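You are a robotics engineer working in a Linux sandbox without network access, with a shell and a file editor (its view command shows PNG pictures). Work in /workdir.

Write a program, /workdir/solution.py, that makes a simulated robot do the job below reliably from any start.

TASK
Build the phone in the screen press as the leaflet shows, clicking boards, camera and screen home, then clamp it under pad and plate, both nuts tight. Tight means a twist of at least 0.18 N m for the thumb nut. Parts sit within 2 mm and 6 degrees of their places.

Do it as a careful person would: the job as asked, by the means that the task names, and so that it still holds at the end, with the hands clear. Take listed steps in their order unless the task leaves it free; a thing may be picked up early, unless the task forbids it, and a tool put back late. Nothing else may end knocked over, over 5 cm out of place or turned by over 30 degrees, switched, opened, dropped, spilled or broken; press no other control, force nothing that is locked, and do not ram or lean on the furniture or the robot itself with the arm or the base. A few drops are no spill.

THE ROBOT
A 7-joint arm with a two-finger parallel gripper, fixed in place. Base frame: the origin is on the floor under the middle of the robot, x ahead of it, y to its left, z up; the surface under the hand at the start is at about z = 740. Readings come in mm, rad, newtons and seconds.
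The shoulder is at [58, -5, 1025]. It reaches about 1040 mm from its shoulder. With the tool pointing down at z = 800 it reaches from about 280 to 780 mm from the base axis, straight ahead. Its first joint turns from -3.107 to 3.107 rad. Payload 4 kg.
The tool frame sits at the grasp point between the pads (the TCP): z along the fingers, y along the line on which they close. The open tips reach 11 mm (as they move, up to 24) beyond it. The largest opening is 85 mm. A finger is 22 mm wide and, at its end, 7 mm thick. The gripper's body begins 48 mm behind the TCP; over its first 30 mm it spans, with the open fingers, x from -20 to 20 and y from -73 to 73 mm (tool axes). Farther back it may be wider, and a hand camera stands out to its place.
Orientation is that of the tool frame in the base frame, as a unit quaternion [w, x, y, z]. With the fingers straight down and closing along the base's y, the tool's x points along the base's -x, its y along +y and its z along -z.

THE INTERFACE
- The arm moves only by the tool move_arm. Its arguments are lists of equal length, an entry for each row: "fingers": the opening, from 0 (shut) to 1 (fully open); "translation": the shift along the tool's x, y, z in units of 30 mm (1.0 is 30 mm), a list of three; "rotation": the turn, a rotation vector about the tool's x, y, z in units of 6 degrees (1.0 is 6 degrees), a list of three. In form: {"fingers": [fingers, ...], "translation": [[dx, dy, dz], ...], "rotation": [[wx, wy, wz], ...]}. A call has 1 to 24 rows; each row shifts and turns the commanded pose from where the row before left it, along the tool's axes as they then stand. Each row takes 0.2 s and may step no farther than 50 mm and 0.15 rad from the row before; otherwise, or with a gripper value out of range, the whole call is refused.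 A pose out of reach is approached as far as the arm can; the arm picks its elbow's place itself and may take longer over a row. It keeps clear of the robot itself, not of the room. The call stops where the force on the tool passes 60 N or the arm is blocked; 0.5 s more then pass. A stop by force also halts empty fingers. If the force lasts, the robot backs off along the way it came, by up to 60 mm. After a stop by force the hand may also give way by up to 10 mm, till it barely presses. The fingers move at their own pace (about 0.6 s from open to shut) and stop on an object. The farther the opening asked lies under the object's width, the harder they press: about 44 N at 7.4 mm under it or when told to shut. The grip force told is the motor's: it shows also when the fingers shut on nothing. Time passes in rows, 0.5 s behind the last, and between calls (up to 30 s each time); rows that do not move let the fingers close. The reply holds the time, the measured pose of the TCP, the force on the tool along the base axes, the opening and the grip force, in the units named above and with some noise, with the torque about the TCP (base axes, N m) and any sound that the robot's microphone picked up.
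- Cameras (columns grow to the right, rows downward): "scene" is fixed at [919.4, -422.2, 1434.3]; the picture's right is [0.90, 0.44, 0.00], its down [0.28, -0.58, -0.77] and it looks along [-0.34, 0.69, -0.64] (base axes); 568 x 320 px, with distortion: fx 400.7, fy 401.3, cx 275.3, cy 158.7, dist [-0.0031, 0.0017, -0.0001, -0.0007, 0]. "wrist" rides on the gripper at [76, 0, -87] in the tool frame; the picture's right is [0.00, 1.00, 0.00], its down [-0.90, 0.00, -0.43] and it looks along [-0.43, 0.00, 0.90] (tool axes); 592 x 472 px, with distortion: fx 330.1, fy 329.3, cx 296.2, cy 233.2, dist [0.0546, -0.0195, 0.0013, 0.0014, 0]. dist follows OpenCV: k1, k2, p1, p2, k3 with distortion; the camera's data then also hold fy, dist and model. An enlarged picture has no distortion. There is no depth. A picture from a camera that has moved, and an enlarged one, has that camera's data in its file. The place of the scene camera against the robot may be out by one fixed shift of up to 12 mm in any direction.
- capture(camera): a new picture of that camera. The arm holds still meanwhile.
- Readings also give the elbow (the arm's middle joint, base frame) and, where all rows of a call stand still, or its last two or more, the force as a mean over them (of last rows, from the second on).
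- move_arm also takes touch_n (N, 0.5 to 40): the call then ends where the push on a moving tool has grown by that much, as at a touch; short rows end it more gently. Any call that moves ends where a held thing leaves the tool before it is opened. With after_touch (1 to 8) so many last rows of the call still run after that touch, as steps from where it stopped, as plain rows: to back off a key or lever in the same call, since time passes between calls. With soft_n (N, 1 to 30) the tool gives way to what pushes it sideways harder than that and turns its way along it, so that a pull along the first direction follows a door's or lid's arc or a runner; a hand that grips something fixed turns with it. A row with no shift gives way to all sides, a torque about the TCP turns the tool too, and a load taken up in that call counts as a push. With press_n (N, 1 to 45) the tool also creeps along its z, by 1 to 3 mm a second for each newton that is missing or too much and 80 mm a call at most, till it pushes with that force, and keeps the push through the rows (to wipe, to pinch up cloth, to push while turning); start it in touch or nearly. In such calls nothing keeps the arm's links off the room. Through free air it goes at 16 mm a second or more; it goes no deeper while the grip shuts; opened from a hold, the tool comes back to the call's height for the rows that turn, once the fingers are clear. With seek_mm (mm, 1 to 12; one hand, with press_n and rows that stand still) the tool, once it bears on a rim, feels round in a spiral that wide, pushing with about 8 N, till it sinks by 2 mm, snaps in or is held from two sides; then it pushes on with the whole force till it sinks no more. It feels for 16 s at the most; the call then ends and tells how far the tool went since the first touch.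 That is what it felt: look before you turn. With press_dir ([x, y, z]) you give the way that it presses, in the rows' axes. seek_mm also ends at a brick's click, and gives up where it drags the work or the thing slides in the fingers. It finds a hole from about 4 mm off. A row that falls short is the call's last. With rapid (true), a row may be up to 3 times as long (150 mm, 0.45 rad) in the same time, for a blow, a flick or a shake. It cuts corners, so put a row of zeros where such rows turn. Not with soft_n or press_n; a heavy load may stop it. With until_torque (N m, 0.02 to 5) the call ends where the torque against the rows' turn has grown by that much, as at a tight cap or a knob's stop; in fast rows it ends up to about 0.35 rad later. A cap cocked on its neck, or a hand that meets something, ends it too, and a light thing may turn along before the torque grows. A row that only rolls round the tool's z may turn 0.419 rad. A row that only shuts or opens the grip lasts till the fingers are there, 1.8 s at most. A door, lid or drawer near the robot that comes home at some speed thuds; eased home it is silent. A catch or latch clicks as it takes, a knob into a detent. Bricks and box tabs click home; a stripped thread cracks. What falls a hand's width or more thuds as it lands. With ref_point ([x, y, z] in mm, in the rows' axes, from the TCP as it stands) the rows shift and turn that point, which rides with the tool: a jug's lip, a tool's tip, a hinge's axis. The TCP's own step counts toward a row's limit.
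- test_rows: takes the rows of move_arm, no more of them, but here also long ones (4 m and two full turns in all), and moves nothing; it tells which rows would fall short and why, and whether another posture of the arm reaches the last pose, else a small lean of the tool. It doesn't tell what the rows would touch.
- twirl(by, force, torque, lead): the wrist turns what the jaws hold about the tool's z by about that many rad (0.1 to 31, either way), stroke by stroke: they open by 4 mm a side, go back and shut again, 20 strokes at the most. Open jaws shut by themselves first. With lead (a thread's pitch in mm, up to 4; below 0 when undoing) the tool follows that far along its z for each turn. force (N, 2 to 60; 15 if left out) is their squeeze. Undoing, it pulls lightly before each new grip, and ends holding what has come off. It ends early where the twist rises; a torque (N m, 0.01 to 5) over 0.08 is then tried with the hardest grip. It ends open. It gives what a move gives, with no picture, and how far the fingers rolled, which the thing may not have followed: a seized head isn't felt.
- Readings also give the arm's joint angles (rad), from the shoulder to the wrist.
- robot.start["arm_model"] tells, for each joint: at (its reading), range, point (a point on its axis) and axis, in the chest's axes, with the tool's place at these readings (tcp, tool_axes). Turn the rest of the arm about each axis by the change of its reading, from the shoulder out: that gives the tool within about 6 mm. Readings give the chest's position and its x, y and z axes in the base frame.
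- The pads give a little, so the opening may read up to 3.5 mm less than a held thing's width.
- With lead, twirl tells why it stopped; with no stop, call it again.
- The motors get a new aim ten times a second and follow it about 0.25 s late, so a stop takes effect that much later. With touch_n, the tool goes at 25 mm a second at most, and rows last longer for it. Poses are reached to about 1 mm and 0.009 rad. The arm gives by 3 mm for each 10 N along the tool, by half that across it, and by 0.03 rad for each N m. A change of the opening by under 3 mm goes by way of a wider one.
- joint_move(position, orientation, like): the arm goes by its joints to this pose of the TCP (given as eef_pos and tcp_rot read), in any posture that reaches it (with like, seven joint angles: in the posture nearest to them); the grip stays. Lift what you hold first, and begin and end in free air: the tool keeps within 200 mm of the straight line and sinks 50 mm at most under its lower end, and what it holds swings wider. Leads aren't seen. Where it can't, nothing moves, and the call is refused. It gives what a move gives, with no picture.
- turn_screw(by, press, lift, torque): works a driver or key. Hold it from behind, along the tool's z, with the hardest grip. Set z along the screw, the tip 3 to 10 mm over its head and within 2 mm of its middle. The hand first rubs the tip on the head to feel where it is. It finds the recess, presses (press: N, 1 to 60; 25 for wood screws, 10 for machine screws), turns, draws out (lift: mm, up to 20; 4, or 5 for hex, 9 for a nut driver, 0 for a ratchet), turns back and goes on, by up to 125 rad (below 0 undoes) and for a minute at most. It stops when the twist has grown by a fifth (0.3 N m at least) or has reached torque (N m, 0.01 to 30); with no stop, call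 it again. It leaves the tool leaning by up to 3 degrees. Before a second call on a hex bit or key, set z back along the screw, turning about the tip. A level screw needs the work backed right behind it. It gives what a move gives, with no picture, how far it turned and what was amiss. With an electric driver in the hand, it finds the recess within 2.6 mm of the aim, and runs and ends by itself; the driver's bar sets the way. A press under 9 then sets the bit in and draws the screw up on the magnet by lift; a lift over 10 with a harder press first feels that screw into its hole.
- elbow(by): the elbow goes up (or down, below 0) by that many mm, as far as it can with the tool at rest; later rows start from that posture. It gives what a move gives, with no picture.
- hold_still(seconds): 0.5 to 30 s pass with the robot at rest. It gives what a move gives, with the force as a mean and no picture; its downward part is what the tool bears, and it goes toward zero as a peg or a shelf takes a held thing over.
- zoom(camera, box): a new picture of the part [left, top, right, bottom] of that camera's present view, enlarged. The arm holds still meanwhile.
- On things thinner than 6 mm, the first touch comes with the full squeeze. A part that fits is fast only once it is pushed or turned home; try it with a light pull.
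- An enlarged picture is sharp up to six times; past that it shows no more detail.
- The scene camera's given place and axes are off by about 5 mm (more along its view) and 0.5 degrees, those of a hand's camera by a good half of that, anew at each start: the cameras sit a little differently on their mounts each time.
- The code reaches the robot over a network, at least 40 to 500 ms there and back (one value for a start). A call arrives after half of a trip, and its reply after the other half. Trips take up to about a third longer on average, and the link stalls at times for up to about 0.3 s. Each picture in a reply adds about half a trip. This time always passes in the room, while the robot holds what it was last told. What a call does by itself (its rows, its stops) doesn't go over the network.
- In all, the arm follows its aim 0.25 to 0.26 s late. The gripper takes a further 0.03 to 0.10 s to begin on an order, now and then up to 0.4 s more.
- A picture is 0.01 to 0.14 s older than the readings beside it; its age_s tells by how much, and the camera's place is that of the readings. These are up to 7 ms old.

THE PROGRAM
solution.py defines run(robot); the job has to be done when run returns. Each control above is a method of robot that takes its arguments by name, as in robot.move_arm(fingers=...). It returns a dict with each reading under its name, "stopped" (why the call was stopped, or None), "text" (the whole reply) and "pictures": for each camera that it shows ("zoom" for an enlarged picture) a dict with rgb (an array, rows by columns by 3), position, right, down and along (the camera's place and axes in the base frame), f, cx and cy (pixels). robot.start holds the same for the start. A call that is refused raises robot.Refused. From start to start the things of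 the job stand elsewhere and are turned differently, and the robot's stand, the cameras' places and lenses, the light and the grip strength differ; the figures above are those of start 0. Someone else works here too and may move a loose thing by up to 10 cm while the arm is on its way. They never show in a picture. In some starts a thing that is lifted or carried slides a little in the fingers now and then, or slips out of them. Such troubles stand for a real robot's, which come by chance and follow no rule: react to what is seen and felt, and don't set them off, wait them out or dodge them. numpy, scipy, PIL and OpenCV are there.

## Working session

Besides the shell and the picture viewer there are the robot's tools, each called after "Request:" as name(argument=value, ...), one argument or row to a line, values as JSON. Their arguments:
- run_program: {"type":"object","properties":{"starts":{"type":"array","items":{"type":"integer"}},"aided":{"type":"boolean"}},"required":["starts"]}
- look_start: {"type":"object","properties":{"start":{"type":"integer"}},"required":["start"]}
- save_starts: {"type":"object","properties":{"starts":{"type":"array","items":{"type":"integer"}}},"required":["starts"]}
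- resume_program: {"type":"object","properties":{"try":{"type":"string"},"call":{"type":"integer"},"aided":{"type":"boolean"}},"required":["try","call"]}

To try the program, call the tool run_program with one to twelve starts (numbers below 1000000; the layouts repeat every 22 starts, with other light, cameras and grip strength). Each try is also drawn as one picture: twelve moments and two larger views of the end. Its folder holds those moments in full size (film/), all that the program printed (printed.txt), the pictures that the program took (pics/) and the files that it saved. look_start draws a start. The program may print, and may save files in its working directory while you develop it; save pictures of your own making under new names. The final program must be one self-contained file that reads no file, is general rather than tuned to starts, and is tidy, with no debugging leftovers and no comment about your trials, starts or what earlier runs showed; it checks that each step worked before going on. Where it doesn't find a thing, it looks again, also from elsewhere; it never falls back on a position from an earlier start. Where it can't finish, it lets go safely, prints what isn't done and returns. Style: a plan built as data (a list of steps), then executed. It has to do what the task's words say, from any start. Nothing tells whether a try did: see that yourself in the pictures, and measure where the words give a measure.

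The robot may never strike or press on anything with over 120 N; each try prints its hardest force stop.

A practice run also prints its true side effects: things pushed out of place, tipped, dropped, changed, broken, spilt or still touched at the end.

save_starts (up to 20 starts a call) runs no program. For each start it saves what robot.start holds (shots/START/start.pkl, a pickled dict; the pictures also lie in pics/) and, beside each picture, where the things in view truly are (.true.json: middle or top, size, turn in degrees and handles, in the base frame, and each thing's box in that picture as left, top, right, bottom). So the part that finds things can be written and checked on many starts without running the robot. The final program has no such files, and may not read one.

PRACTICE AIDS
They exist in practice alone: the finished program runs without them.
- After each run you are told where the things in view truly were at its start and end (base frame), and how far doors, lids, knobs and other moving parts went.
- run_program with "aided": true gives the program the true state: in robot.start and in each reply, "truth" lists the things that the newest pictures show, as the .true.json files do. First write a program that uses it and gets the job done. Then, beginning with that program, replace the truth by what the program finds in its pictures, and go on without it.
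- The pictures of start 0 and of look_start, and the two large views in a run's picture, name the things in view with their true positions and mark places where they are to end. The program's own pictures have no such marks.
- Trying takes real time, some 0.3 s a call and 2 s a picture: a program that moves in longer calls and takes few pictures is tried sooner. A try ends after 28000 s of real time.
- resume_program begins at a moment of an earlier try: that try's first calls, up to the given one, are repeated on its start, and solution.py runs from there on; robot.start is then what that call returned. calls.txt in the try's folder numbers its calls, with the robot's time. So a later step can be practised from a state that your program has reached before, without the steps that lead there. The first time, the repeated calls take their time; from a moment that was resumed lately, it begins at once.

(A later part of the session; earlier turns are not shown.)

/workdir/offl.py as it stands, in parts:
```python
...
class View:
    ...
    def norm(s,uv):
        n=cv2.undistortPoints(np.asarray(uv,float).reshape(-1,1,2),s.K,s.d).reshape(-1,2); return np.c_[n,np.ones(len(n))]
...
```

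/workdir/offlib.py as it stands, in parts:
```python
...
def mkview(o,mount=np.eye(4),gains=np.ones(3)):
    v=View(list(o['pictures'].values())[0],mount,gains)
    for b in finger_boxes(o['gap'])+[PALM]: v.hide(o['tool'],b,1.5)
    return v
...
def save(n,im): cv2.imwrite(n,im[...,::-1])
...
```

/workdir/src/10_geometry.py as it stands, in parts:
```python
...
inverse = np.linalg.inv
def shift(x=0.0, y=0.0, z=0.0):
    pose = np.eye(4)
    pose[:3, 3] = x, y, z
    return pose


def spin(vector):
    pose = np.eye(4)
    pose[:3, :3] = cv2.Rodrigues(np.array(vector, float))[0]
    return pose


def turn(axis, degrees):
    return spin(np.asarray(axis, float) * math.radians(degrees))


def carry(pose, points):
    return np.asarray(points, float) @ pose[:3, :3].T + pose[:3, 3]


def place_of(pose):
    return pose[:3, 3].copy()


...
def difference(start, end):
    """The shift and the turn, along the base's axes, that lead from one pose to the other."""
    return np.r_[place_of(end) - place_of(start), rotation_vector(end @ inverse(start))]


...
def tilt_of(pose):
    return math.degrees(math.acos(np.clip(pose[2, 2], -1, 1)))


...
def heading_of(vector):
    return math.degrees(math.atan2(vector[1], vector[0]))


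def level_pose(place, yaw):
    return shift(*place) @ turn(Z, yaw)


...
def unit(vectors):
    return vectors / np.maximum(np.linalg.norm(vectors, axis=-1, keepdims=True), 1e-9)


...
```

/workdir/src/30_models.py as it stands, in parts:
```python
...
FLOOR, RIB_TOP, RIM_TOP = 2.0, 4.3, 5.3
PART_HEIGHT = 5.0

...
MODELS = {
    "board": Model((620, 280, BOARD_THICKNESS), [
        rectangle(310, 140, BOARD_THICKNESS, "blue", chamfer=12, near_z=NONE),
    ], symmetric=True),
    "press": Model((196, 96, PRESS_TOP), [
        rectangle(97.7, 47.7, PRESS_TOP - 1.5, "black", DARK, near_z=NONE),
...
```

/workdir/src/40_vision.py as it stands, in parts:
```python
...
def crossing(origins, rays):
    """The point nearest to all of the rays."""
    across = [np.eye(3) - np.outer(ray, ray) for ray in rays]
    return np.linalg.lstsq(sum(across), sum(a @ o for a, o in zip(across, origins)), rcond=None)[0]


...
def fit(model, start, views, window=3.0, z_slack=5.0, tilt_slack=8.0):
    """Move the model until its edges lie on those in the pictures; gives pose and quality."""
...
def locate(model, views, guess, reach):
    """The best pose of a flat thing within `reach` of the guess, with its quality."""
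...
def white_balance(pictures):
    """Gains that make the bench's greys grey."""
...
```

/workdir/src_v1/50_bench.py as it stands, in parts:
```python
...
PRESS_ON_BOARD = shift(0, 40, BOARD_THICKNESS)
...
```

Request:
run_program(
  starts=[0,1,2,3,4,5,6,7,8,9],
  aided=true,
)

```text
start 0: the program ran to its end; ended at 32 s after 15 calls; force stops 0; side effects: none; picture: runs/017_start0/film.png
truly, at the start (base frame, mm): phone housing middle [537.0, 453.0, 749.0], turned -45.0 degrees; card reader middle [721.0, 7.0, 756.0], turned -45.0 degrees; loudspeaker middle [707.0, 99.0, 756.0], turned -45.0 degrees; vibration motor middle [742.0, 64.0, 756.0], turned -45.0 degrees; phone battery middle [438.0, 437.0, 758.0], turned 47.0 degrees; foam pad middle [902.0, 181.0, 749.0], turned 26.0 degrees; pressure plate middle [555.0, 180.0, 757.0], turned -45.0 degrees; main board middle [494.0, 354.0, 758.0], turned 127.0 degrees; charging board middle [651.0, 78.0, 756.0], turned -45.0 degrees; selfie camera middle [686.0, 42.0, 756.0], turned -45.0 degrees; new screen middle [475.0, 390.0, 753.0], turned -45.0 degrees; thumb nut middle [693.0, -53.0, 752.0], turned 141.0 degrees; thumb nut middle [672.0, 373.0, 754.0], turned -174.0 degrees; blue job board middle [619.0, 244.0, 746.0], turned -45.0 degrees; screen press middle [647.0, 272.0, 773.0], turned -45.0 degrees
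truly, at the end (base frame, mm): phone housing middle [537.0, 453.0, 749.0], turned -45.0 degrees; card reader middle [721.0, 7.0, 756.0], turned -45.0 degrees; loudspeaker middle [707.0, 99.0, 756.0], turned -45.0 degrees; vibration motor middle [742.0, 64.0, 756.0], turned -45.0 degrees; phone battery middle [438.0, 437.0, 758.0], turned 47.0 degrees; foam pad middle [902.0, 181.0, 749.0], turned 26.0 degrees; pressure plate middle [555.0, 180.0, 757.0], turned -45.0 degrees; main board middle [494.0, 354.0, 758.0], turned 127.0 degrees; charging board middle [651.0, 78.0, 756.0], turned -45.0 degrees; selfie camera middle [686.0, 42.0, 756.0], turned -45.0 degrees; new screen middle [475.0, 390.0, 753.0], turned -45.0 degrees; thumb nut middle [693.0, -53.0, 752.0], turned 141.0 degrees; thumb nut middle [672.0, 373.0, 754.0], turned -174.0 degrees; screen press middle [647.0, 272.0, 773.0], turned -45.0 degrees; blue job board middle [619.0, 244.0, 746.0], turned -45.0 degrees
[(0.88, array([654.62216016, 277.3562816 , 746.        ])), (0.54, array([568.23249868, 350.10547022, 746.        ]))]
0 1.518605108354625 [ 375.08356375  500.75059958 1101.19781723]
0 1.518605108354625 [ 558.93132686  316.90283648 1101.19781723]
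90 -4.974686465121337 [ 665.73633967  116.09256006 1110.1780537 ]
0 1.518605108354625 [ 516.96775567  358.01787953 1101.19781723]
210 2.305520315760397 [ 657.93296474   53.99737137 1100.18477014]
90 -28.03579187580956 [ 685.03770646   81.222923   1149.43638681]
0 -23.20817270886876 [ 698.22039404  151.55245282 1140.44933084]

start 1: the program ran to its end; ended at 22 s after 15 calls; force stops 0; side effects: none; picture: runs/017_start1/film.png
truly, at the start (base frame, mm): phone housing middle [248.0, 372.0, 749.0], turned -119.0 degrees; card reader middle [651.0, 7.0, 756.0], turned -45.0 degrees; loudspeaker middle [636.0, 99.0, 756.0], turned -45.0 degrees; vibration motor middle [672.0, 64.0, 756.0], turned -45.0 degrees; phone battery middle [386.0, 383.0, 758.0], turned 82.0 degrees; foam pad middle [841.0, 84.0, 749.0], turned -72.0 degrees; pressure plate middle [484.0, 180.0, 757.0], turned -45.0 degrees; main board middle [366.0, 505.0, 748.0], turned 7.0 degrees; charging board middle [580.0, 78.0, 756.0], turned -45.0 degrees; selfie camera middle [615.0, 42.0, 756.0], turned -45.0 degrees; new screen middle [404.0, 390.0, 753.0], turned -45.0 degrees; thumb nut middle [523.0, 14.0, 748.0], turned 129.0 degrees; thumb nut middle [466.0, 76.0, 748.0], turned 127.0 degrees; blue job board middle [548.0, 244.0, 746.0], turned -45.0 degrees; screen press middle [576.0, 272.0, 773.0], turned -45.0 degrees
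truly, at the end (base frame, mm): phone housing middle [248.0, 372.0, 749.0], turned -119.0 degrees; card reader middle [651.0, 7.0, 756.0], turned -45.0 degrees; loudspeaker middle [636.0, 99.0, 756.0], turned -45.0 degrees; vibration motor middle [672.0, 64.0, 756.0], turned -45.0 degrees; phone battery middle [386.0, 383.0, 758.0], turned 82.0 degrees; foam pad middle [841.0, 84.0, 749.0], turned -72.0 degrees; pressure plate middle [484.0, 180.0, 757.0], turned -45.0 degrees; main board middle [366.0, 505.0, 748.0], turned 7.0 degrees; charging board middle [580.0, 78.0, 756.0], turned -45.0 degrees; selfie camera middle [615.0, 42.0, 756.0], turned -45.0 degrees; new screen middle [404.0, 390.0, 753.0], turned -45.0 degrees; thumb nut middle [523.0, 14.0, 748.0], turned 129.0 degrees; thumb nut middle [466.0, 76.0, 748.0], turned 127.0 degrees; screen press middle [576.0, 272.0, 773.0], turned -45.0 degrees; blue job board middle [548.0, 244.0, 746.0], turned -45.0 degrees
[(0.83, array([577.32614725, 277.3562816 , 746.        ])), (0.61, array([495.48331006, 359.1991188 , 746.        ]))]
0 1.5622836291977642 [ 297.46062699  500.2289953  1101.33561912]
0 1.5622836291977642 [ 481.3083901   316.38123219 1101.33561912]
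0 1.4563133501986525 [ 656.14405674  123.77152301 1101.4735799 ]
0 1.5622836291977642 [ 439.99866662  358.53948381 1101.33561912]
60 4.066691190505934 [ 673.1952892    55.8360368  1098.16448201]
0 -27.26740203737047 [ 677.83466665   80.98913616 1148.25442887]
0 -23.16449418802562 [ 621.51880665  151.44661978 1140.63208001]

start 2: the program ran to its end; ended at 20 s after 15 calls; force stops 0; side effects: none; picture: runs/017_start2/film.png
truly, at the start (base frame, mm): phone housing middle [467.0, 453.0, 749.0], turned -45.0 degrees; card reader middle [651.0, 7.0, 756.0], turned -45.0 degrees; loudspeaker middle [636.0, 99.0, 756.0], turned -45.0 degrees; vibration motor middle [672.0, 64.0, 756.0], turned -45.0 degrees; phone battery middle [392.0, 468.0, 756.0], turned -115.0 degrees; foam pad middle [854.0, 124.0, 750.0], turned 1.0 degrees; pressure plate middle [484.0, 180.0, 757.0], turned -45.0 degrees; main board middle [447.0, 358.0, 758.0], turned -164.0 degrees; charging board middle [580.0, 78.0, 756.0], turned -45.0 degrees; selfie camera middle [615.0, 42.0, 756.0], turned -45.0 degrees; new screen middle [404.0, 390.0, 753.0], turned -45.0 degrees; thumb nut middle [598.0, 7.0, 754.0], turned -149.0 degrees; thumb nut middle [678.0, 320.0, 752.0], turned -14.0 degrees
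truly, at the end (base frame, mm): phone housing middle [467.0, 453.0, 749.0], turned -45.0 degrees; card reader middle [651.0, 7.0, 756.0], turned -45.0 degrees; loudspeaker middle [636.0, 99.0, 756.0], turned -45.0 degrees; vibration motor middle [672.0, 64.0, 756.0], turned -45.0 degrees; phone battery middle [392.0, 468.0, 756.0], turned -115.0 degrees; foam pad middle [854.0, 124.0, 750.0], turned 1.0 degrees; pressure plate middle [484.0, 180.0, 757.0], turned -45.0 degrees; main board middle [447.0, 358.0, 758.0], turned -164.0 degrees; charging board middle [580.0, 78.0, 756.0], turned -45.0 degrees; selfie camera middle [615.0, 42.0, 756.0], turned -45.0 degrees; new screen middle [404.0, 390.0, 753.0], turned -45.0 degrees; thumb nut middle [598.0, 7.0, 754.0], turned -149.0 degrees; thumb nut middle [678.0, 320.0, 752.0], turned -14.0 degrees; screen press middle [576.0, 272.0, 773.0], turned -45.0 degrees; blue job board middle [548.0, 244.0, 746.0], turned -45.0 degrees
[(0.85, array([572.77932297, 259.16898445, 746.        ])), (0.52, array([577.32614725, 268.26263303, 746.        ]))]
0 1.4546325813554486 [ 293.53002465  482.13258298 1101.67062898]
0 1.4546325813554644 [ 477.37778776  298.28481987 1101.67062898]
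0 1.3486623023563369 [ 652.20087279  105.73636878 1101.80927623]
0 1.4546325813554486 [ 434.83562038  340.26130183 1101.67062898]
60 4.1113055093129205 [ 667.98715455   39.03547228 1098.29470978]
0 -27.375053085212787 [ 672.80188445   63.0035886  1148.72704198]
0 -23.272145235867935 [ 616.54862786  133.59051716 1141.09175631]

start 3: the program ran to its end; ended at 23 s after 15 calls; force stops 0; side effects: none; picture: runs/017_start3/film.png
truly, at the start (base frame, mm): phone housing middle [467.0, 453.0, 749.0], turned -45.0 degrees; card reader middle [651.0, 7.0, 756.0], turned -45.0 degrees; loudspeaker middle [636.0, 99.0, 756.0], turned -45.0 degrees; vibration motor middle [672.0, 64.0, 756.0], turned -45.0 degrees; phone battery middle [407.0, 428.0, 758.0], turned 169.0 degrees; foam pad middle [747.0, 184.0, 750.0], turned 111.0 degrees; pressure plate middle [484.0, 180.0, 757.0], turned -45.0 degrees; main board middle [309.0, 270.0, 747.0], turned 163.0 degrees; charging board middle [580.0, 78.0, 756.0], turned -45.0 degrees; selfie camera middle [615.0, 42.0, 756.0], turned -45.0 degrees; new screen middle [404.0, 390.0, 753.0], turned -45.0 degrees; thumb nut middle [414.0, 128.0, 748.0], turned -112.0 degrees; thumb nut middle [612.0, -63.0, 748.0], turned -162.0 degrees
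truly, at the end (base frame, mm): phone housing middle [467.0, 453.0, 749.0], turned -45.0 degrees; card reader middle [651.0, 7.0, 756.0], turned -45.0 degrees; loudspeaker middle [636.0, 99.0, 756.0], turned -45.0 degrees; vibration motor middle [672.0, 64.0, 756.0], turned -45.0 degrees; phone battery middle [407.0, 428.0, 758.0], turned 169.0 degrees; foam pad middle [747.0, 184.0, 750.0], turned 111.0 degrees; pressure plate middle [484.0, 180.0, 757.0], turned -45.0 degrees; main board middle [309.0, 270.0, 747.0], turned 163.0 degrees; charging board middle [580.0, 78.0, 756.0], turned -45.0 degrees; selfie camera middle [615.0, 42.0, 756.0], turned -45.0 degrees; new screen middle [404.0, 390.0, 753.0], turned -45.0 degrees; thumb nut middle [414.0, 128.0, 748.0], turned -112.0 degrees; thumb nut middle [612.0, -63.0, 748.0], turned -162.0 degrees; screen press middle [576.0, 272.0, 773.0], turned -45.0 degrees; blue job board middle [548.0, 244.0, 746.0], turned -45.0 degrees
[(0.83, array([577.32614725, 268.26263303, 746.        ])), (0.53, array([581.87297154, 263.71580874, 746.        ]))]
0 1.5546710896411526 [ 297.40039847  492.32694609 1101.46990055]
0 1.5546710896411684 [ 481.24816158  308.47918298 1101.46990055]
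0 1.448700810642041 [ 655.96536751  115.85772347 1101.60622395]
0 1.5546710896411526 [ 440.05889513  348.25423587 1101.46990055]
60 4.13460517543322 [ 672.66144416   46.243494   1098.24553396]
0 -27.27501457692708 [ 676.97258142   71.11910353 1147.94522843]
0 -23.172106727582232 [ 620.50739951  141.75549767 1140.38378785]

start 4: the program ran to its end; ended at 26 s after 15 calls; force stops 0; side effects: none; picture: runs/017_start4/film.png
truly, at the start (base frame, mm): phone housing middle [467.0, 523.0, 749.0], turned -45.0 degrees; card reader middle [651.0, 78.0, 756.0], turned -45.0 degrees; loudspeaker middle [636.0, 170.0, 756.0], turned -45.0 degrees; vibration motor middle [672.0, 134.0, 756.0], turned -45.0 degrees; phone battery middle [351.0, 329.0, 751.0], turned -15.0 degrees; foam pad middle [849.0, 203.0, 750.0], turned -123.0 degrees; pressure plate middle [484.0, 251.0, 757.0], turned -45.0 degrees; main board middle [210.0, 491.0, 743.0], turned -43.0 degrees; charging board middle [580.0, 148.0, 756.0], turned -45.0 degrees; selfie camera middle [615.0, 113.0, 756.0], turned -45.0 degrees; new screen middle [404.0, 461.0, 753.0], turned -45.0 degrees; thumb nut middle [651.0, 215.0, 754.0], turned -88.0 degrees; thumb nut middle [780.0, 293.0, 751.0], turned -167.0 degrees; blue job board middle [548.0, 315.0, 746.0], turned -45.0 degrees; screen press middle [576.0, 343.0, 773.0], turned -45.0 degrees
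truly, at the end (base frame, mm): phone housing middle [467.0, 523.0, 749.0], turned -45.0 degrees; card reader middle [651.0, 78.0, 756.0], turned -45.0 degrees; loudspeaker middle [636.0, 170.0, 756.0], turned -45.0 degrees; vibration motor middle [672.0, 134.0, 756.0], turned -45.0 degrees; phone battery middle [351.0, 329.0, 751.0], turned -15.0 degrees; foam pad middle [849.0, 203.0, 750.0], turned -123.0 degrees; pressure plate middle [484.0, 251.0, 757.0], turned -45.0 degrees; main board middle [210.0, 491.0, 743.0], turned -43.0 degrees; charging board middle [580.0, 148.0, 756.0], turned -45.0 degrees; selfie camera middle [615.0, 113.0, 756.0], turned -45.0 degrees; new screen middle [404.0, 461.0, 753.0], turned -45.0 degrees; thumb nut middle [651.0, 215.0, 754.0], turned -88.0 degrees; thumb nut middle [780.0, 293.0, 751.0], turned -167.0 degrees; screen press middle [576.0, 343.0, 773.0], turned -45.0 degrees; blue job board middle [548.0, 315.0, 746.0], turned -45.0 degrees
[(0.85, array([563.68567439, 341.01182164, 746.        ])), (0.53, array([490.93648577, 427.40148313, 746.        ]))]
0 1.4495982938098069 [ 283.86920414  564.5425921  1101.29757487]
0 1.4495982938098069 [ 467.71696725  380.694829   1101.29757487]
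0 1.3436280148106952 [ 642.4869664   188.08668964 1101.43473925]
0 1.4495982938098069 [ 426.30914373  421.53696709 1101.29757487]
60 3.4114168578418003 [ 659.60793166  114.79167979 1098.81355729]
0 -27.380087372758428 [ 663.66813912  144.325168   1148.01344551]
0 -23.27717952341358 [ 607.29233465  214.88442872 1140.41739384]

start 5: the program ran to its end; ended at 24 s after 15 calls; force stops 0; side effects: none; picture: runs/017_start5/film.png
truly, at the start (base frame, mm): phone housing middle [254.0, 563.0, 746.0], turned 40.0 degrees; card reader middle [651.0, 149.0, 756.0], turned -45.0 degrees; loudspeaker middle [636.0, 240.0, 756.0], turned -45.0 degrees; vibration motor middle [672.0, 205.0, 756.0], turned -45.0 degrees; phone battery middle [425.0, 549.0, 758.0], turned -61.0 degrees; foam pad middle [813.0, 204.0, 749.0], turned -141.0 degrees; pressure plate middle [484.0, 322.0, 757.0], turned -45.0 degrees; main board middle [685.0, 309.0, 749.0], turned -53.0 degrees; charging board middle [580.0, 219.0, 756.0], turned -45.0 degrees; selfie camera middle [615.0, 184.0, 756.0], turned -45.0 degrees; new screen middle [404.0, 532.0, 753.0], turned -45.0 degrees; thumb nut middle [853.0, 345.0, 748.0], turned -103.0 degrees; thumb nut middle [717.0, 346.0, 754.0], turned 46.0 degrees; blue job board middle [548.0, 385.0, 746.0], turned -45.0 degrees; screen press middle [576.0, 414.0, 773.0], turned -45.0 degrees; screen leaflet middle [711.0, 635.0, 873.0], turned -43.0 degrees
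truly, at the end (base frame, mm): phone housing middle [254.0, 563.0, 746.0], turned 40.0 degrees; card reader middle [651.0, 149.0, 756.0], turned -45.0 degrees; loudspeaker middle [636.0, 240.0, 756.0], turned -45.0 degrees; vibration motor middle [672.0, 205.0, 756.0], turned -45.0 degrees; phone battery middle [425.0, 549.0, 758.0], turned -61.0 degrees; foam pad middle [813.0, 204.0, 749.0], turned -141.0 degrees; pressure plate middle [484.0, 322.0, 757.0], turned -45.0 degrees; main board middle [685.0, 309.0, 749.0], turned -53.0 degrees; charging board middle [580.0, 219.0, 756.0], turned -45.0 degrees; selfie camera middle [615.0, 184.0, 756.0], turned -45.0 degrees; new screen middle [404.0, 532.0, 753.0], turned -45.0 degrees; thumb nut middle [853.0, 345.0, 748.0], turned -103.0 degrees; thumb nut middle [717.0, 346.0, 754.0], turned 46.0 degrees; screen press middle [576.0, 414.0, 773.0], turned -45.0 degrees; blue job board middle [548.0, 385.0, 746.0], turned -45.0 degrees
[(0.86, array([572.77932297, 381.93324024, 746.        ])), (0.6, array([490.93648577, 463.77607743, 746.        ]))]
60 3.4026975308647898 [ 282.52181539  567.76306045 1098.81842782]
0 1.569828828048272 [ 476.18388211  421.11161046 1101.13958041]
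30 -0.08295245316803368 [ 631.29304981  222.05939093 1103.31070235]
0 1.569828828048256 [ 436.02952603  462.96302282 1101.13958041]
90 3.486117253079142 [ 651.5483469   151.50355989 1098.71498697]
0 -27.25985683851998 [ 673.55947358  185.18577924 1147.83340182]
0 -23.156948989175127 [ 617.14951842  255.56675302 1140.23777211]

start 6: the program ran to its end; ended at 28 s after 15 calls; force stops 0; side effects: none; picture: runs/017_start6/film.png
truly, at the start (base frame, mm): phone housing middle [502.0, 559.0, 749.0], turned -45.0 degrees; card reader middle [686.0, 113.0, 756.0], turned -45.0 degrees; loudspeaker middle [672.0, 205.0, 756.0], turned -45.0 degrees; vibration motor middle [707.0, 170.0, 756.0], turned -45.0 degrees; phone battery middle [356.0, 349.0, 746.0], turned 109.0 degrees; foam pad middle [854.0, 256.0, 750.0], turned -137.0 degrees; pressure plate middle [520.0, 286.0, 757.0], turned -45.0 degrees; main board middle [490.0, 612.0, 754.0], turned -74.0 degrees; charging board middle [615.0, 184.0, 756.0], turned -45.0 degrees; selfie camera middle [651.0, 148.0, 756.0], turned -45.0 degrees; new screen middle [440.0, 496.0, 753.0], turned -45.0 degrees; thumb nut middle [709.0, 17.0, 752.0], turned -166.0 degrees; thumb nut middle [672.0, 455.0, 754.0], turned 1.0 degrees
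truly, at the end (base frame, mm): phone housing middle [502.0, 559.0, 749.0], turned -45.0 degrees; card reader middle [686.0, 113.0, 756.0], turned -45.0 degrees; loudspeaker middle [672.0, 205.0, 756.0], turned -45.0 degrees; vibration motor middle [707.0, 170.0, 756.0], turned -45.0 degrees; phone battery middle [356.0, 349.0, 746.0], turned 109.0 degrees; foam pad middle [854.0, 256.0, 750.0], turned -137.0 degrees; pressure plate middle [520.0, 286.0, 757.0], turned -45.0 degrees; main board middle [490.0, 612.0, 754.0], turned -74.0 degrees; charging board middle [615.0, 184.0, 756.0], turned -45.0 degrees; selfie camera middle [651.0, 148.0, 756.0], turned -45.0 degrees; new screen middle [440.0, 496.0, 753.0], turned -45.0 degrees; thumb nut middle [709.0, 17.0, 752.0], turned -166.0 degrees; thumb nut middle [672.0, 455.0, 754.0], turned 1.0 degrees; screen press middle [612.0, 378.0, 773.0], turned -45.0 degrees; blue job board middle [583.0, 350.0, 746.0], turned -45.0 degrees; screen leaflet middle [776.0, 551.0, 873.0], turned -45.0 degrees
[(0.79, array([622.79439014, 381.93324024, 746.        ])), (0.54, array([540.95155295, 472.86972601, 746.        ]))]
90 2.909077248479679 [ 322.80565514  552.85346632 1099.61390945]
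30 1.3104886965413736 [ 513.4085172   408.43444322 1101.6662084 ]
90 -4.063365351110477 [ 638.59362736  210.9523701  1109.05970965]
30 1.7371160129328815 [ 469.87571079  451.54247221 1101.11170258]
180 1.4110838530961938 [ 644.82331382  142.09659066 1101.53501816]
60 -28.14412095475197 [ 676.45943714  177.8187884  1149.86511734]
0 -23.17736034675735 [ 666.38880331  256.11651658 1140.61624938]

start 7: the program ran to its end; ended at 23 s after 15 calls; force stops 0; side effects: none; picture: runs/017_start7/film.png
truly, at the start (base frame, mm): phone housing middle [396.0, 594.0, 749.0], turned -45.0 degrees; card reader middle [580.0, 148.0, 756.0], turned -45.0 degrees; loudspeaker middle [566.0, 240.0, 756.0], turned -45.0 degrees; vibration motor middle [601.0, 205.0, 756.0], turned -45.0 degrees; phone battery middle [374.0, 262.0, 746.0], turned 48.0 degrees; foam pad middle [562.0, 64.0, 744.0], turned 138.0 degrees; pressure plate middle [414.0, 322.0, 757.0], turned -45.0 degrees; main board middle [447.0, 580.0, 754.0], turned 22.0 degrees; charging board middle [509.0, 219.0, 756.0], turned -45.0 degrees; selfie camera middle [544.0, 184.0, 756.0], turned -45.0 degrees; new screen middle [334.0, 532.0, 753.0], turned -45.0 degrees; thumb nut middle [564.0, 494.0, 754.0], turned 113.0 degrees; thumb nut middle [707.0, 142.0, 748.0], turned -94.0 degrees; blue job board middle [477.0, 385.0, 746.0], turned -45.0 degrees; screen press middle [506.0, 414.0, 773.0], turned -45.0 degrees
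truly, at the end (base frame, mm): phone housing middle [396.0, 594.0, 749.0], turned -45.0 degrees; card reader middle [580.0, 148.0, 756.0], turned -45.0 degrees; loudspeaker middle [566.0, 240.0, 756.0], turned -45.0 degrees; vibration motor middle [601.0, 205.0, 756.0], turned -45.0 degrees; phone battery middle [374.0, 262.0, 746.0], turned 48.0 degrees; foam pad middle [562.0, 64.0, 744.0], turned 138.0 degrees; pressure plate middle [414.0, 322.0, 757.0], turned -45.0 degrees; main board middle [447.0, 580.0, 754.0], turned 22.0 degrees; charging board middle [509.0, 219.0, 756.0], turned -45.0 degrees; selfie camera middle [544.0, 184.0, 756.0], turned -45.0 degrees; new screen middle [334.0, 532.0, 753.0], turned -45.0 degrees; thumb nut middle [564.0, 494.0, 754.0], turned 113.0 degrees; thumb nut middle [707.0, 142.0, 748.0], turned -94.0 degrees; screen press middle [506.0, 414.0, 773.0], turned -45.0 degrees; blue job board middle [477.0, 385.0, 746.0], turned -45.0 degrees
[(0.78, array([500.03013435, 422.85465884, 746.        ])), (0.54, array([509.12378293, 413.76101026, 746.        ]))]
60 4.099200474838844 [ 215.85983573  607.27684109 1097.8323745 ]
0 1.5237658888765278 [ 404.33173963  462.26735378 1101.08849485]
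0 1.417795609877416 [ 579.12759314  269.68720856 1101.22636663]
0 1.5237658888765278 [ 362.38329128  503.6501167  1101.08849485]
0 1.1040261871186206 [ 634.97612247  195.32638418 1101.63637273]
0 -27.305919777691706 [ 600.04601717  226.60244036 1148.01461759]
0 -23.203011928346857 [ 543.76028376  297.1440418  1140.38738809]

start 8: the program ran to its end; ended at 26 s after 15 calls; force stops 0; side effects: none; picture: runs/017_start8/film.png
truly, at the start (base frame, mm): phone housing middle [248.0, 370.0, 743.0], turned -44.0 degrees; card reader middle [615.0, 113.0, 756.0], turned -45.0 degrees; loudspeaker middle [601.0, 205.0, 756.0], turned -45.0 degrees; vibration motor middle [636.0, 170.0, 756.0], turned -45.0 degrees; phone battery middle [273.0, 545.0, 749.0], turned -66.0 degrees; foam pad middle [697.0, 280.0, 750.0], turned 83.0 degrees; pressure plate middle [449.0, 286.0, 757.0], turned -45.0 degrees; main board middle [364.0, 420.0, 753.0], turned -59.0 degrees; charging board middle [544.0, 184.0, 756.0], turned -45.0 degrees; selfie camera middle [580.0, 148.0, 756.0], turned -45.0 degrees; new screen middle [370.0, 496.0, 753.0], turned -45.0 degrees; thumb nut middle [814.0, 306.0, 748.0], turned -99.0 degrees; thumb nut middle [481.0, 137.0, 748.0], turned -174.0 degrees; blue job board middle [513.0, 350.0, 746.0], turned -45.0 degrees; screen press middle [541.0, 378.0, 773.0], turned -45.0 degrees
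truly, at the end (base frame, mm): phone housing middle [248.0, 370.0, 743.0], turned -44.0 degrees; card reader middle [615.0, 113.0, 756.0], turned -45.0 degrees; loudspeaker middle [601.0, 205.0, 756.0], turned -45.0 degrees; vibration motor middle [636.0, 170.0, 756.0], turned -45.0 degrees; phone battery middle [273.0, 545.0, 749.0], turned -66.0 degrees; foam pad middle [697.0, 280.0, 750.0], turned 83.0 degrees; pressure plate middle [449.0, 286.0, 757.0], turned -45.0 degrees; main board middle [364.0, 420.0, 753.0], turned -59.0 degrees; charging board middle [544.0, 184.0, 756.0], turned -45.0 degrees; selfie camera middle [580.0, 148.0, 756.0], turned -45.0 degrees; new screen middle [370.0, 496.0, 753.0], turned -45.0 degrees; thumb nut middle [814.0, 306.0, 748.0], turned -99.0 degrees; thumb nut middle [481.0, 137.0, 748.0], turned -174.0 degrees; screen press middle [541.0, 378.0, 773.0], turned -45.0 degrees; blue job board middle [513.0, 350.0, 746.0], turned -45.0 degrees
[(0.86, array([540.95155295, 377.38641595, 746.        ])), (0.6, array([459.10871575, 459.22925315, 746.        ]))]
30 2.7017067295550667 [ 257.23707868  581.79140172 1100.81290638]
0 1.4290412907486467 [ 444.95409953  417.38101229 1102.431299  ]
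0 1.3230710117495192 [ 619.69161452  224.76979376 1102.56801635]
0 1.429041290748631 [ 403.60376856  457.59997241 1102.431299  ]
30 2.248923591674106 [ 656.1331115   149.07802444 1101.3836891 ]
0 -27.400644375819603 [ 640.67650792  179.95981639 1148.89060754]
0 -23.297736526474754 [ 584.16963269  250.65157016 1141.34650667]

start 9: the program ran to its end; ended at 34 s after 16 calls; force stops 0; side effects: none; picture: runs/017_start9/film.png
truly, at the start (base frame, mm): phone housing middle [502.0, 417.0, 749.0], turned -45.0 degrees; card reader middle [686.0, -28.0, 756.0], turned -45.0 degrees; loudspeaker middle [672.0, 64.0, 756.0], turned -45.0 degrees; vibration motor middle [707.0, 28.0, 756.0], turned -45.0 degrees; phone battery middle [342.0, 392.0, 749.0], turned 8.0 degrees; foam pad middle [806.0, 120.0, 750.0], turned -45.0 degrees; pressure plate middle [520.0, 145.0, 757.0], turned -45.0 degrees; main board middle [481.0, 401.0, 753.0], turned 57.0 degrees; charging board middle [615.0, 42.0, 756.0], turned -45.0 degrees; selfie camera middle [651.0, 7.0, 756.0], turned -45.0 degrees; new screen middle [440.0, 355.0, 753.0], turned -45.0 degrees; thumb nut middle [871.0, 49.0, 751.0], turned 56.0 degrees; thumb nut middle [822.0, -56.0, 748.0], turned 166.0 degrees
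truly, at the end (base frame, mm): phone housing middle [502.0, 417.0, 749.0], turned -45.0 degrees; card reader middle [686.0, -28.0, 756.0], turned -45.0 degrees; loudspeaker middle [672.0, 64.0, 756.0], turned -45.0 degrees; vibration motor middle [707.0, 28.0, 756.0], turned -45.0 degrees; phone battery middle [342.0, 392.0, 749.0], turned 8.0 degrees; foam pad middle [806.0, 120.0, 750.0], turned -45.0 degrees; pressure plate middle [520.0, 145.0, 757.0], turned -45.0 degrees; main board middle [481.0, 401.0, 753.0], turned 57.0 degrees; charging board middle [615.0, 42.0, 756.0], turned -45.0 degrees; selfie camera middle [651.0, 7.0, 756.0], turned -45.0 degrees; new screen middle [440.0, 355.0, 753.0], turned -45.0 degrees; thumb nut middle [871.0, 49.0, 751.0], turned 56.0 degrees; thumb nut middle [822.0, -56.0, 748.0], turned 166.0 degrees; screen press middle [612.0, 237.0, 773.0], turned -45.0 degrees; blue job board middle [583.0, 209.0, 746.0], turned -45.0 degrees
[(0.88, array([613.70074156, 218.24756585, 746.        ])), (0.55, array([536.40472866, 304.63722733, 746.        ]))]
0 1.5237767550717138 [ 333.73597371  441.21952714 1101.39103382]
0 1.5237767550717138 [ 517.58373682  257.37176403 1101.39103382]
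30 -0.7443939893596359 [ 670.17235198   63.87254468 1104.40377677]
0 1.5237767550717138 [ 476.47250851  299.33152048 1101.39103382]
120 6.02643472154059 [ 673.96013882    6.28699146 1095.82606373]
60 -27.380577784678586 [ 668.52099194   27.00754432 1148.37592089]
0 -23.203001062151657 [ 657.85059799   92.193444   1140.62370362]
```

```bash
cd /workdir; cat >> src/40_vision.py <<'E'
def textured_points(first, second):
    """Points of print that both pictures show."""
    sift, features = cv2.SIFT_create(contrastThreshold=0.025), []
    for view in (first, second):
        grey = (np.clip(view.rgb.mean(axis=2), 0, 1) * 255).astype(np.uint8)
        keys, descriptors = sift.detectAndCompute(grey, (view.open > 0.9).astype(np.uint8))
        if len(keys) < 2:
            return np.zeros((0, 3))
        features.append((view.rays([key.pt for key in keys]), descriptors))
    points = []
    for best, next_best in cv2.BFMatcher().knnMatch(features[0][1], features[1][1], k=2):
        rays = features[0][0][best.queryIdx], features[1][0][best.trainIdx]
        point = crossing([first.eye, second.eye], rays)
        if best.distance < 0.8 * next_best.distance and np.linalg.norm(np.cross(point - first.eye, rays[0])) < 2:
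            points.append(point)
    return np.reshape(points, (-1, 3))


def leaning_sheet(points, table):
    """The leaflet as a box of the relief, wide enough for wherever its edges may be, or None."""
    dice, members = np.random.default_rng(0), np.zeros(0)
    for _ in range(300 if len(points) > 15 else 0):
        a, b, c = dice.choice(points, 3, replace=False)
        normal = unit(np.cross(b - a, c - a))
        near = points[abs((points - a) @ normal) < 5]
        if 0.15 < abs(normal[2]) < 0.8 and len(near) > len(members):
            members = near
    if len(members) < 15:
        return None
    normal = np.linalg.svd(members - members.mean(axis=0))[2][2]
    normal *= np.sign(normal[2])
    frame = level_pose(members.mean(axis=0), heading_of(normal) + 90) @ spin(X * math.acos(normal[2]))
    left, right = np.percentile(carry(inverse(frame), members)[:, 0], (1, 99))
    width, length = LEAFLET
    foot = (table - frame[2, 3]) / frame[2, 1]
    half_width = max(width - (right - left) / 2, width / 2)
    return frame @ shift((left + right) / 2, foot + length / 2, 4), (half_width, length / 2 + 8)


E
sed -i 's/^PART_HEIGHT = 5.0/PART_HEIGHT = 5.0\nLEAFLET = (420.0, 297.0)/' src/30_models.py
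cat >> offlib.py <<'E'
def load017(s):
    L,truth,st=pickle.load(open(f'runs/017_start{s}/log.pkl','rb'))
    gains=white_balance([o['pictures']['wrist'] for o in L])
    return [mkview(o,gains=gains) for o in L],truth,st
E
cat > t11.py <<'E'
from offlib import *
import time
ims=[]
for s in range(10):
    vs,truth,st=load017(s); t0=time.time()
    pr=[t for t in truth if t['name']=='screen press'][0]; P=shift(*pr['centre'][:2],746)@turn(Z,-45)
    p=textured_points(*vs[-2:]); p=p[(p[:,2]>770)&(np.linalg.norm(p-place_of(P),axis=1)<600)]
    pose,half=leaning_sheet(p,740)
    lf=[t for t in truth if 'leaf' in t['name']][0]; Lp=shift(*lf['centre'])@turn(Z,lf['yaw'])
    print(s,len(p),'foot',carry(inverse(Lp)@pose,[(-half[0],-148.5,-4),(half[0],-148.5,-4),(0,148.5,-4)]).ravel(),round(tilt_of(pose),1),round(time.time()-t0,1))
    g=P@shift(15,-12,0)@turn(Z,4); pp,q=locate(MODELS['press'],[vs[1],vs[4]],g,45); print('    press',difference(P,pp)*(1,1,1,57,57,57),round(q,2))
    b,q=fit(MODELS['board'],P@inverse(PRESS_ON_BOARD),vs[:5],5,.01,.01); print('    board',difference(P@inverse(PRESS_ON_BOARD),b)*(1,1,1,57,57,57),round(q,2))
    if s in(0,5): ims+=[cv2.resize(np.clip(v.rgb,0,1),(440,351)) for v in vs]+[np.zeros((351,440,3))]
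save('v/a.png',(np.vstack([np.hstack(ims[k:k+4]) for k in (0,4,8,12)])*255).astype(np.uint8))
E
python t11.py
```

```text
0 318 foot [-233.88  -99.54 -133.    223.52 -104.08 -133.     -3.69   48.05  123.42] 59.7 0.3
    press [  0.28   0.34  -3.89   0.14   0.89 178.64] 0.74
    board [-0.88  2.4  -0.    0.    0.   -0.17] 0.43
1 254 foot [-212.45  -98.51 -133.    221.1   -97.24 -133.      3.89   50.95  124.02] 59.9 0.3
    press [ -2.37  -1.45  -3.69  -2.3    1.13 178.82] 0.48
    board [-1.44  2.09  0.    0.   -0.   -0.04] 0.45
2 336 foot [-230.87 -105.89 -133.    219.26 -102.14 -133.     -7.05   45.09  123.86] 59.9 0.3
    press [   2.43    4.51   -0.15    1.14    0.08 -178.98] 0.44
    board [-1.93  0.7  -0.    0.    0.    0.03] 0.42
3 222 foot [-225.78  -96.4  -133.    218.65  -98.9  -133.     -2.74   49.77  124.82] 60.2 0.3
    press [   1.68   -0.39   -2.65    0.51    0.11 -178.73] 0.61
    board [ 0.51  1.82 -0.    0.    0.    0.2 ] 0.41
4 368 foot [-223.38  -94.57 -133.    219.59 -102.46 -133.      0.79   52.44  122.76] 59.4 0.2
    press [ -1.39  -1.07  -0.33  -5.16   0.49 178.23] 0.5
    board [-2.51 -0.12  0.   -0.   -0.   -0.02] 0.44
5 285 foot [-237.02  -96.61 -133.    212.16  -95.31 -133.    -12.86   51.93  124.56] 60.1 0.2
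    press [  1.96   3.38   1.15  -1.75  -0.21 178.88] 0.56
    board [ 1.91  0.94 -0.   -0.   -0.    0.22] 0.47
6 185 foot [-230.61  -93.7  -133.    219.83  -99.52 -133.     -3.44   54.34  122.77] 59.5 0.2
    press [  -4.12   -0.32   -1.12    0.39   -0.31 -178.96] 0.72
    board [-4.92 -0.2  -0.    0.    0.    0.03] 0.55
7 312 foot [-208.9   -98.4  -133.    219.16 -102.19 -133.      6.43   46.6   125.13] 60.4 0.2
    press [  -0.43   -0.54    0.53    0.08   -0.49 -179.02] 0.46
    board [-0.67 -1.1  -0.   -0.   -0.    0.04] 0.64
8 236 foot [-241.86 -107.63 -133.    222.62  -95.64 -133.    -13.44   46.47  124.41] 60.1 0.2
    press [  -5.22   -4.87   -6.83   -0.42   -0.64 -178.74] 0.54
    board [-2.38  2.07 -0.    0.    0.   -0.05] 0.33
9 325 foot [-223.79  -96.41 -133.    227.52  -95.83 -133.      1.68   50.23  125.44] 60.5 0.3
    press [  -0.98   -0.06    0.38    0.03    0.04 -179.05] 0.7
    board [-0.47 -0.39  0.   -0.   -0.    0.01] 0.67
```

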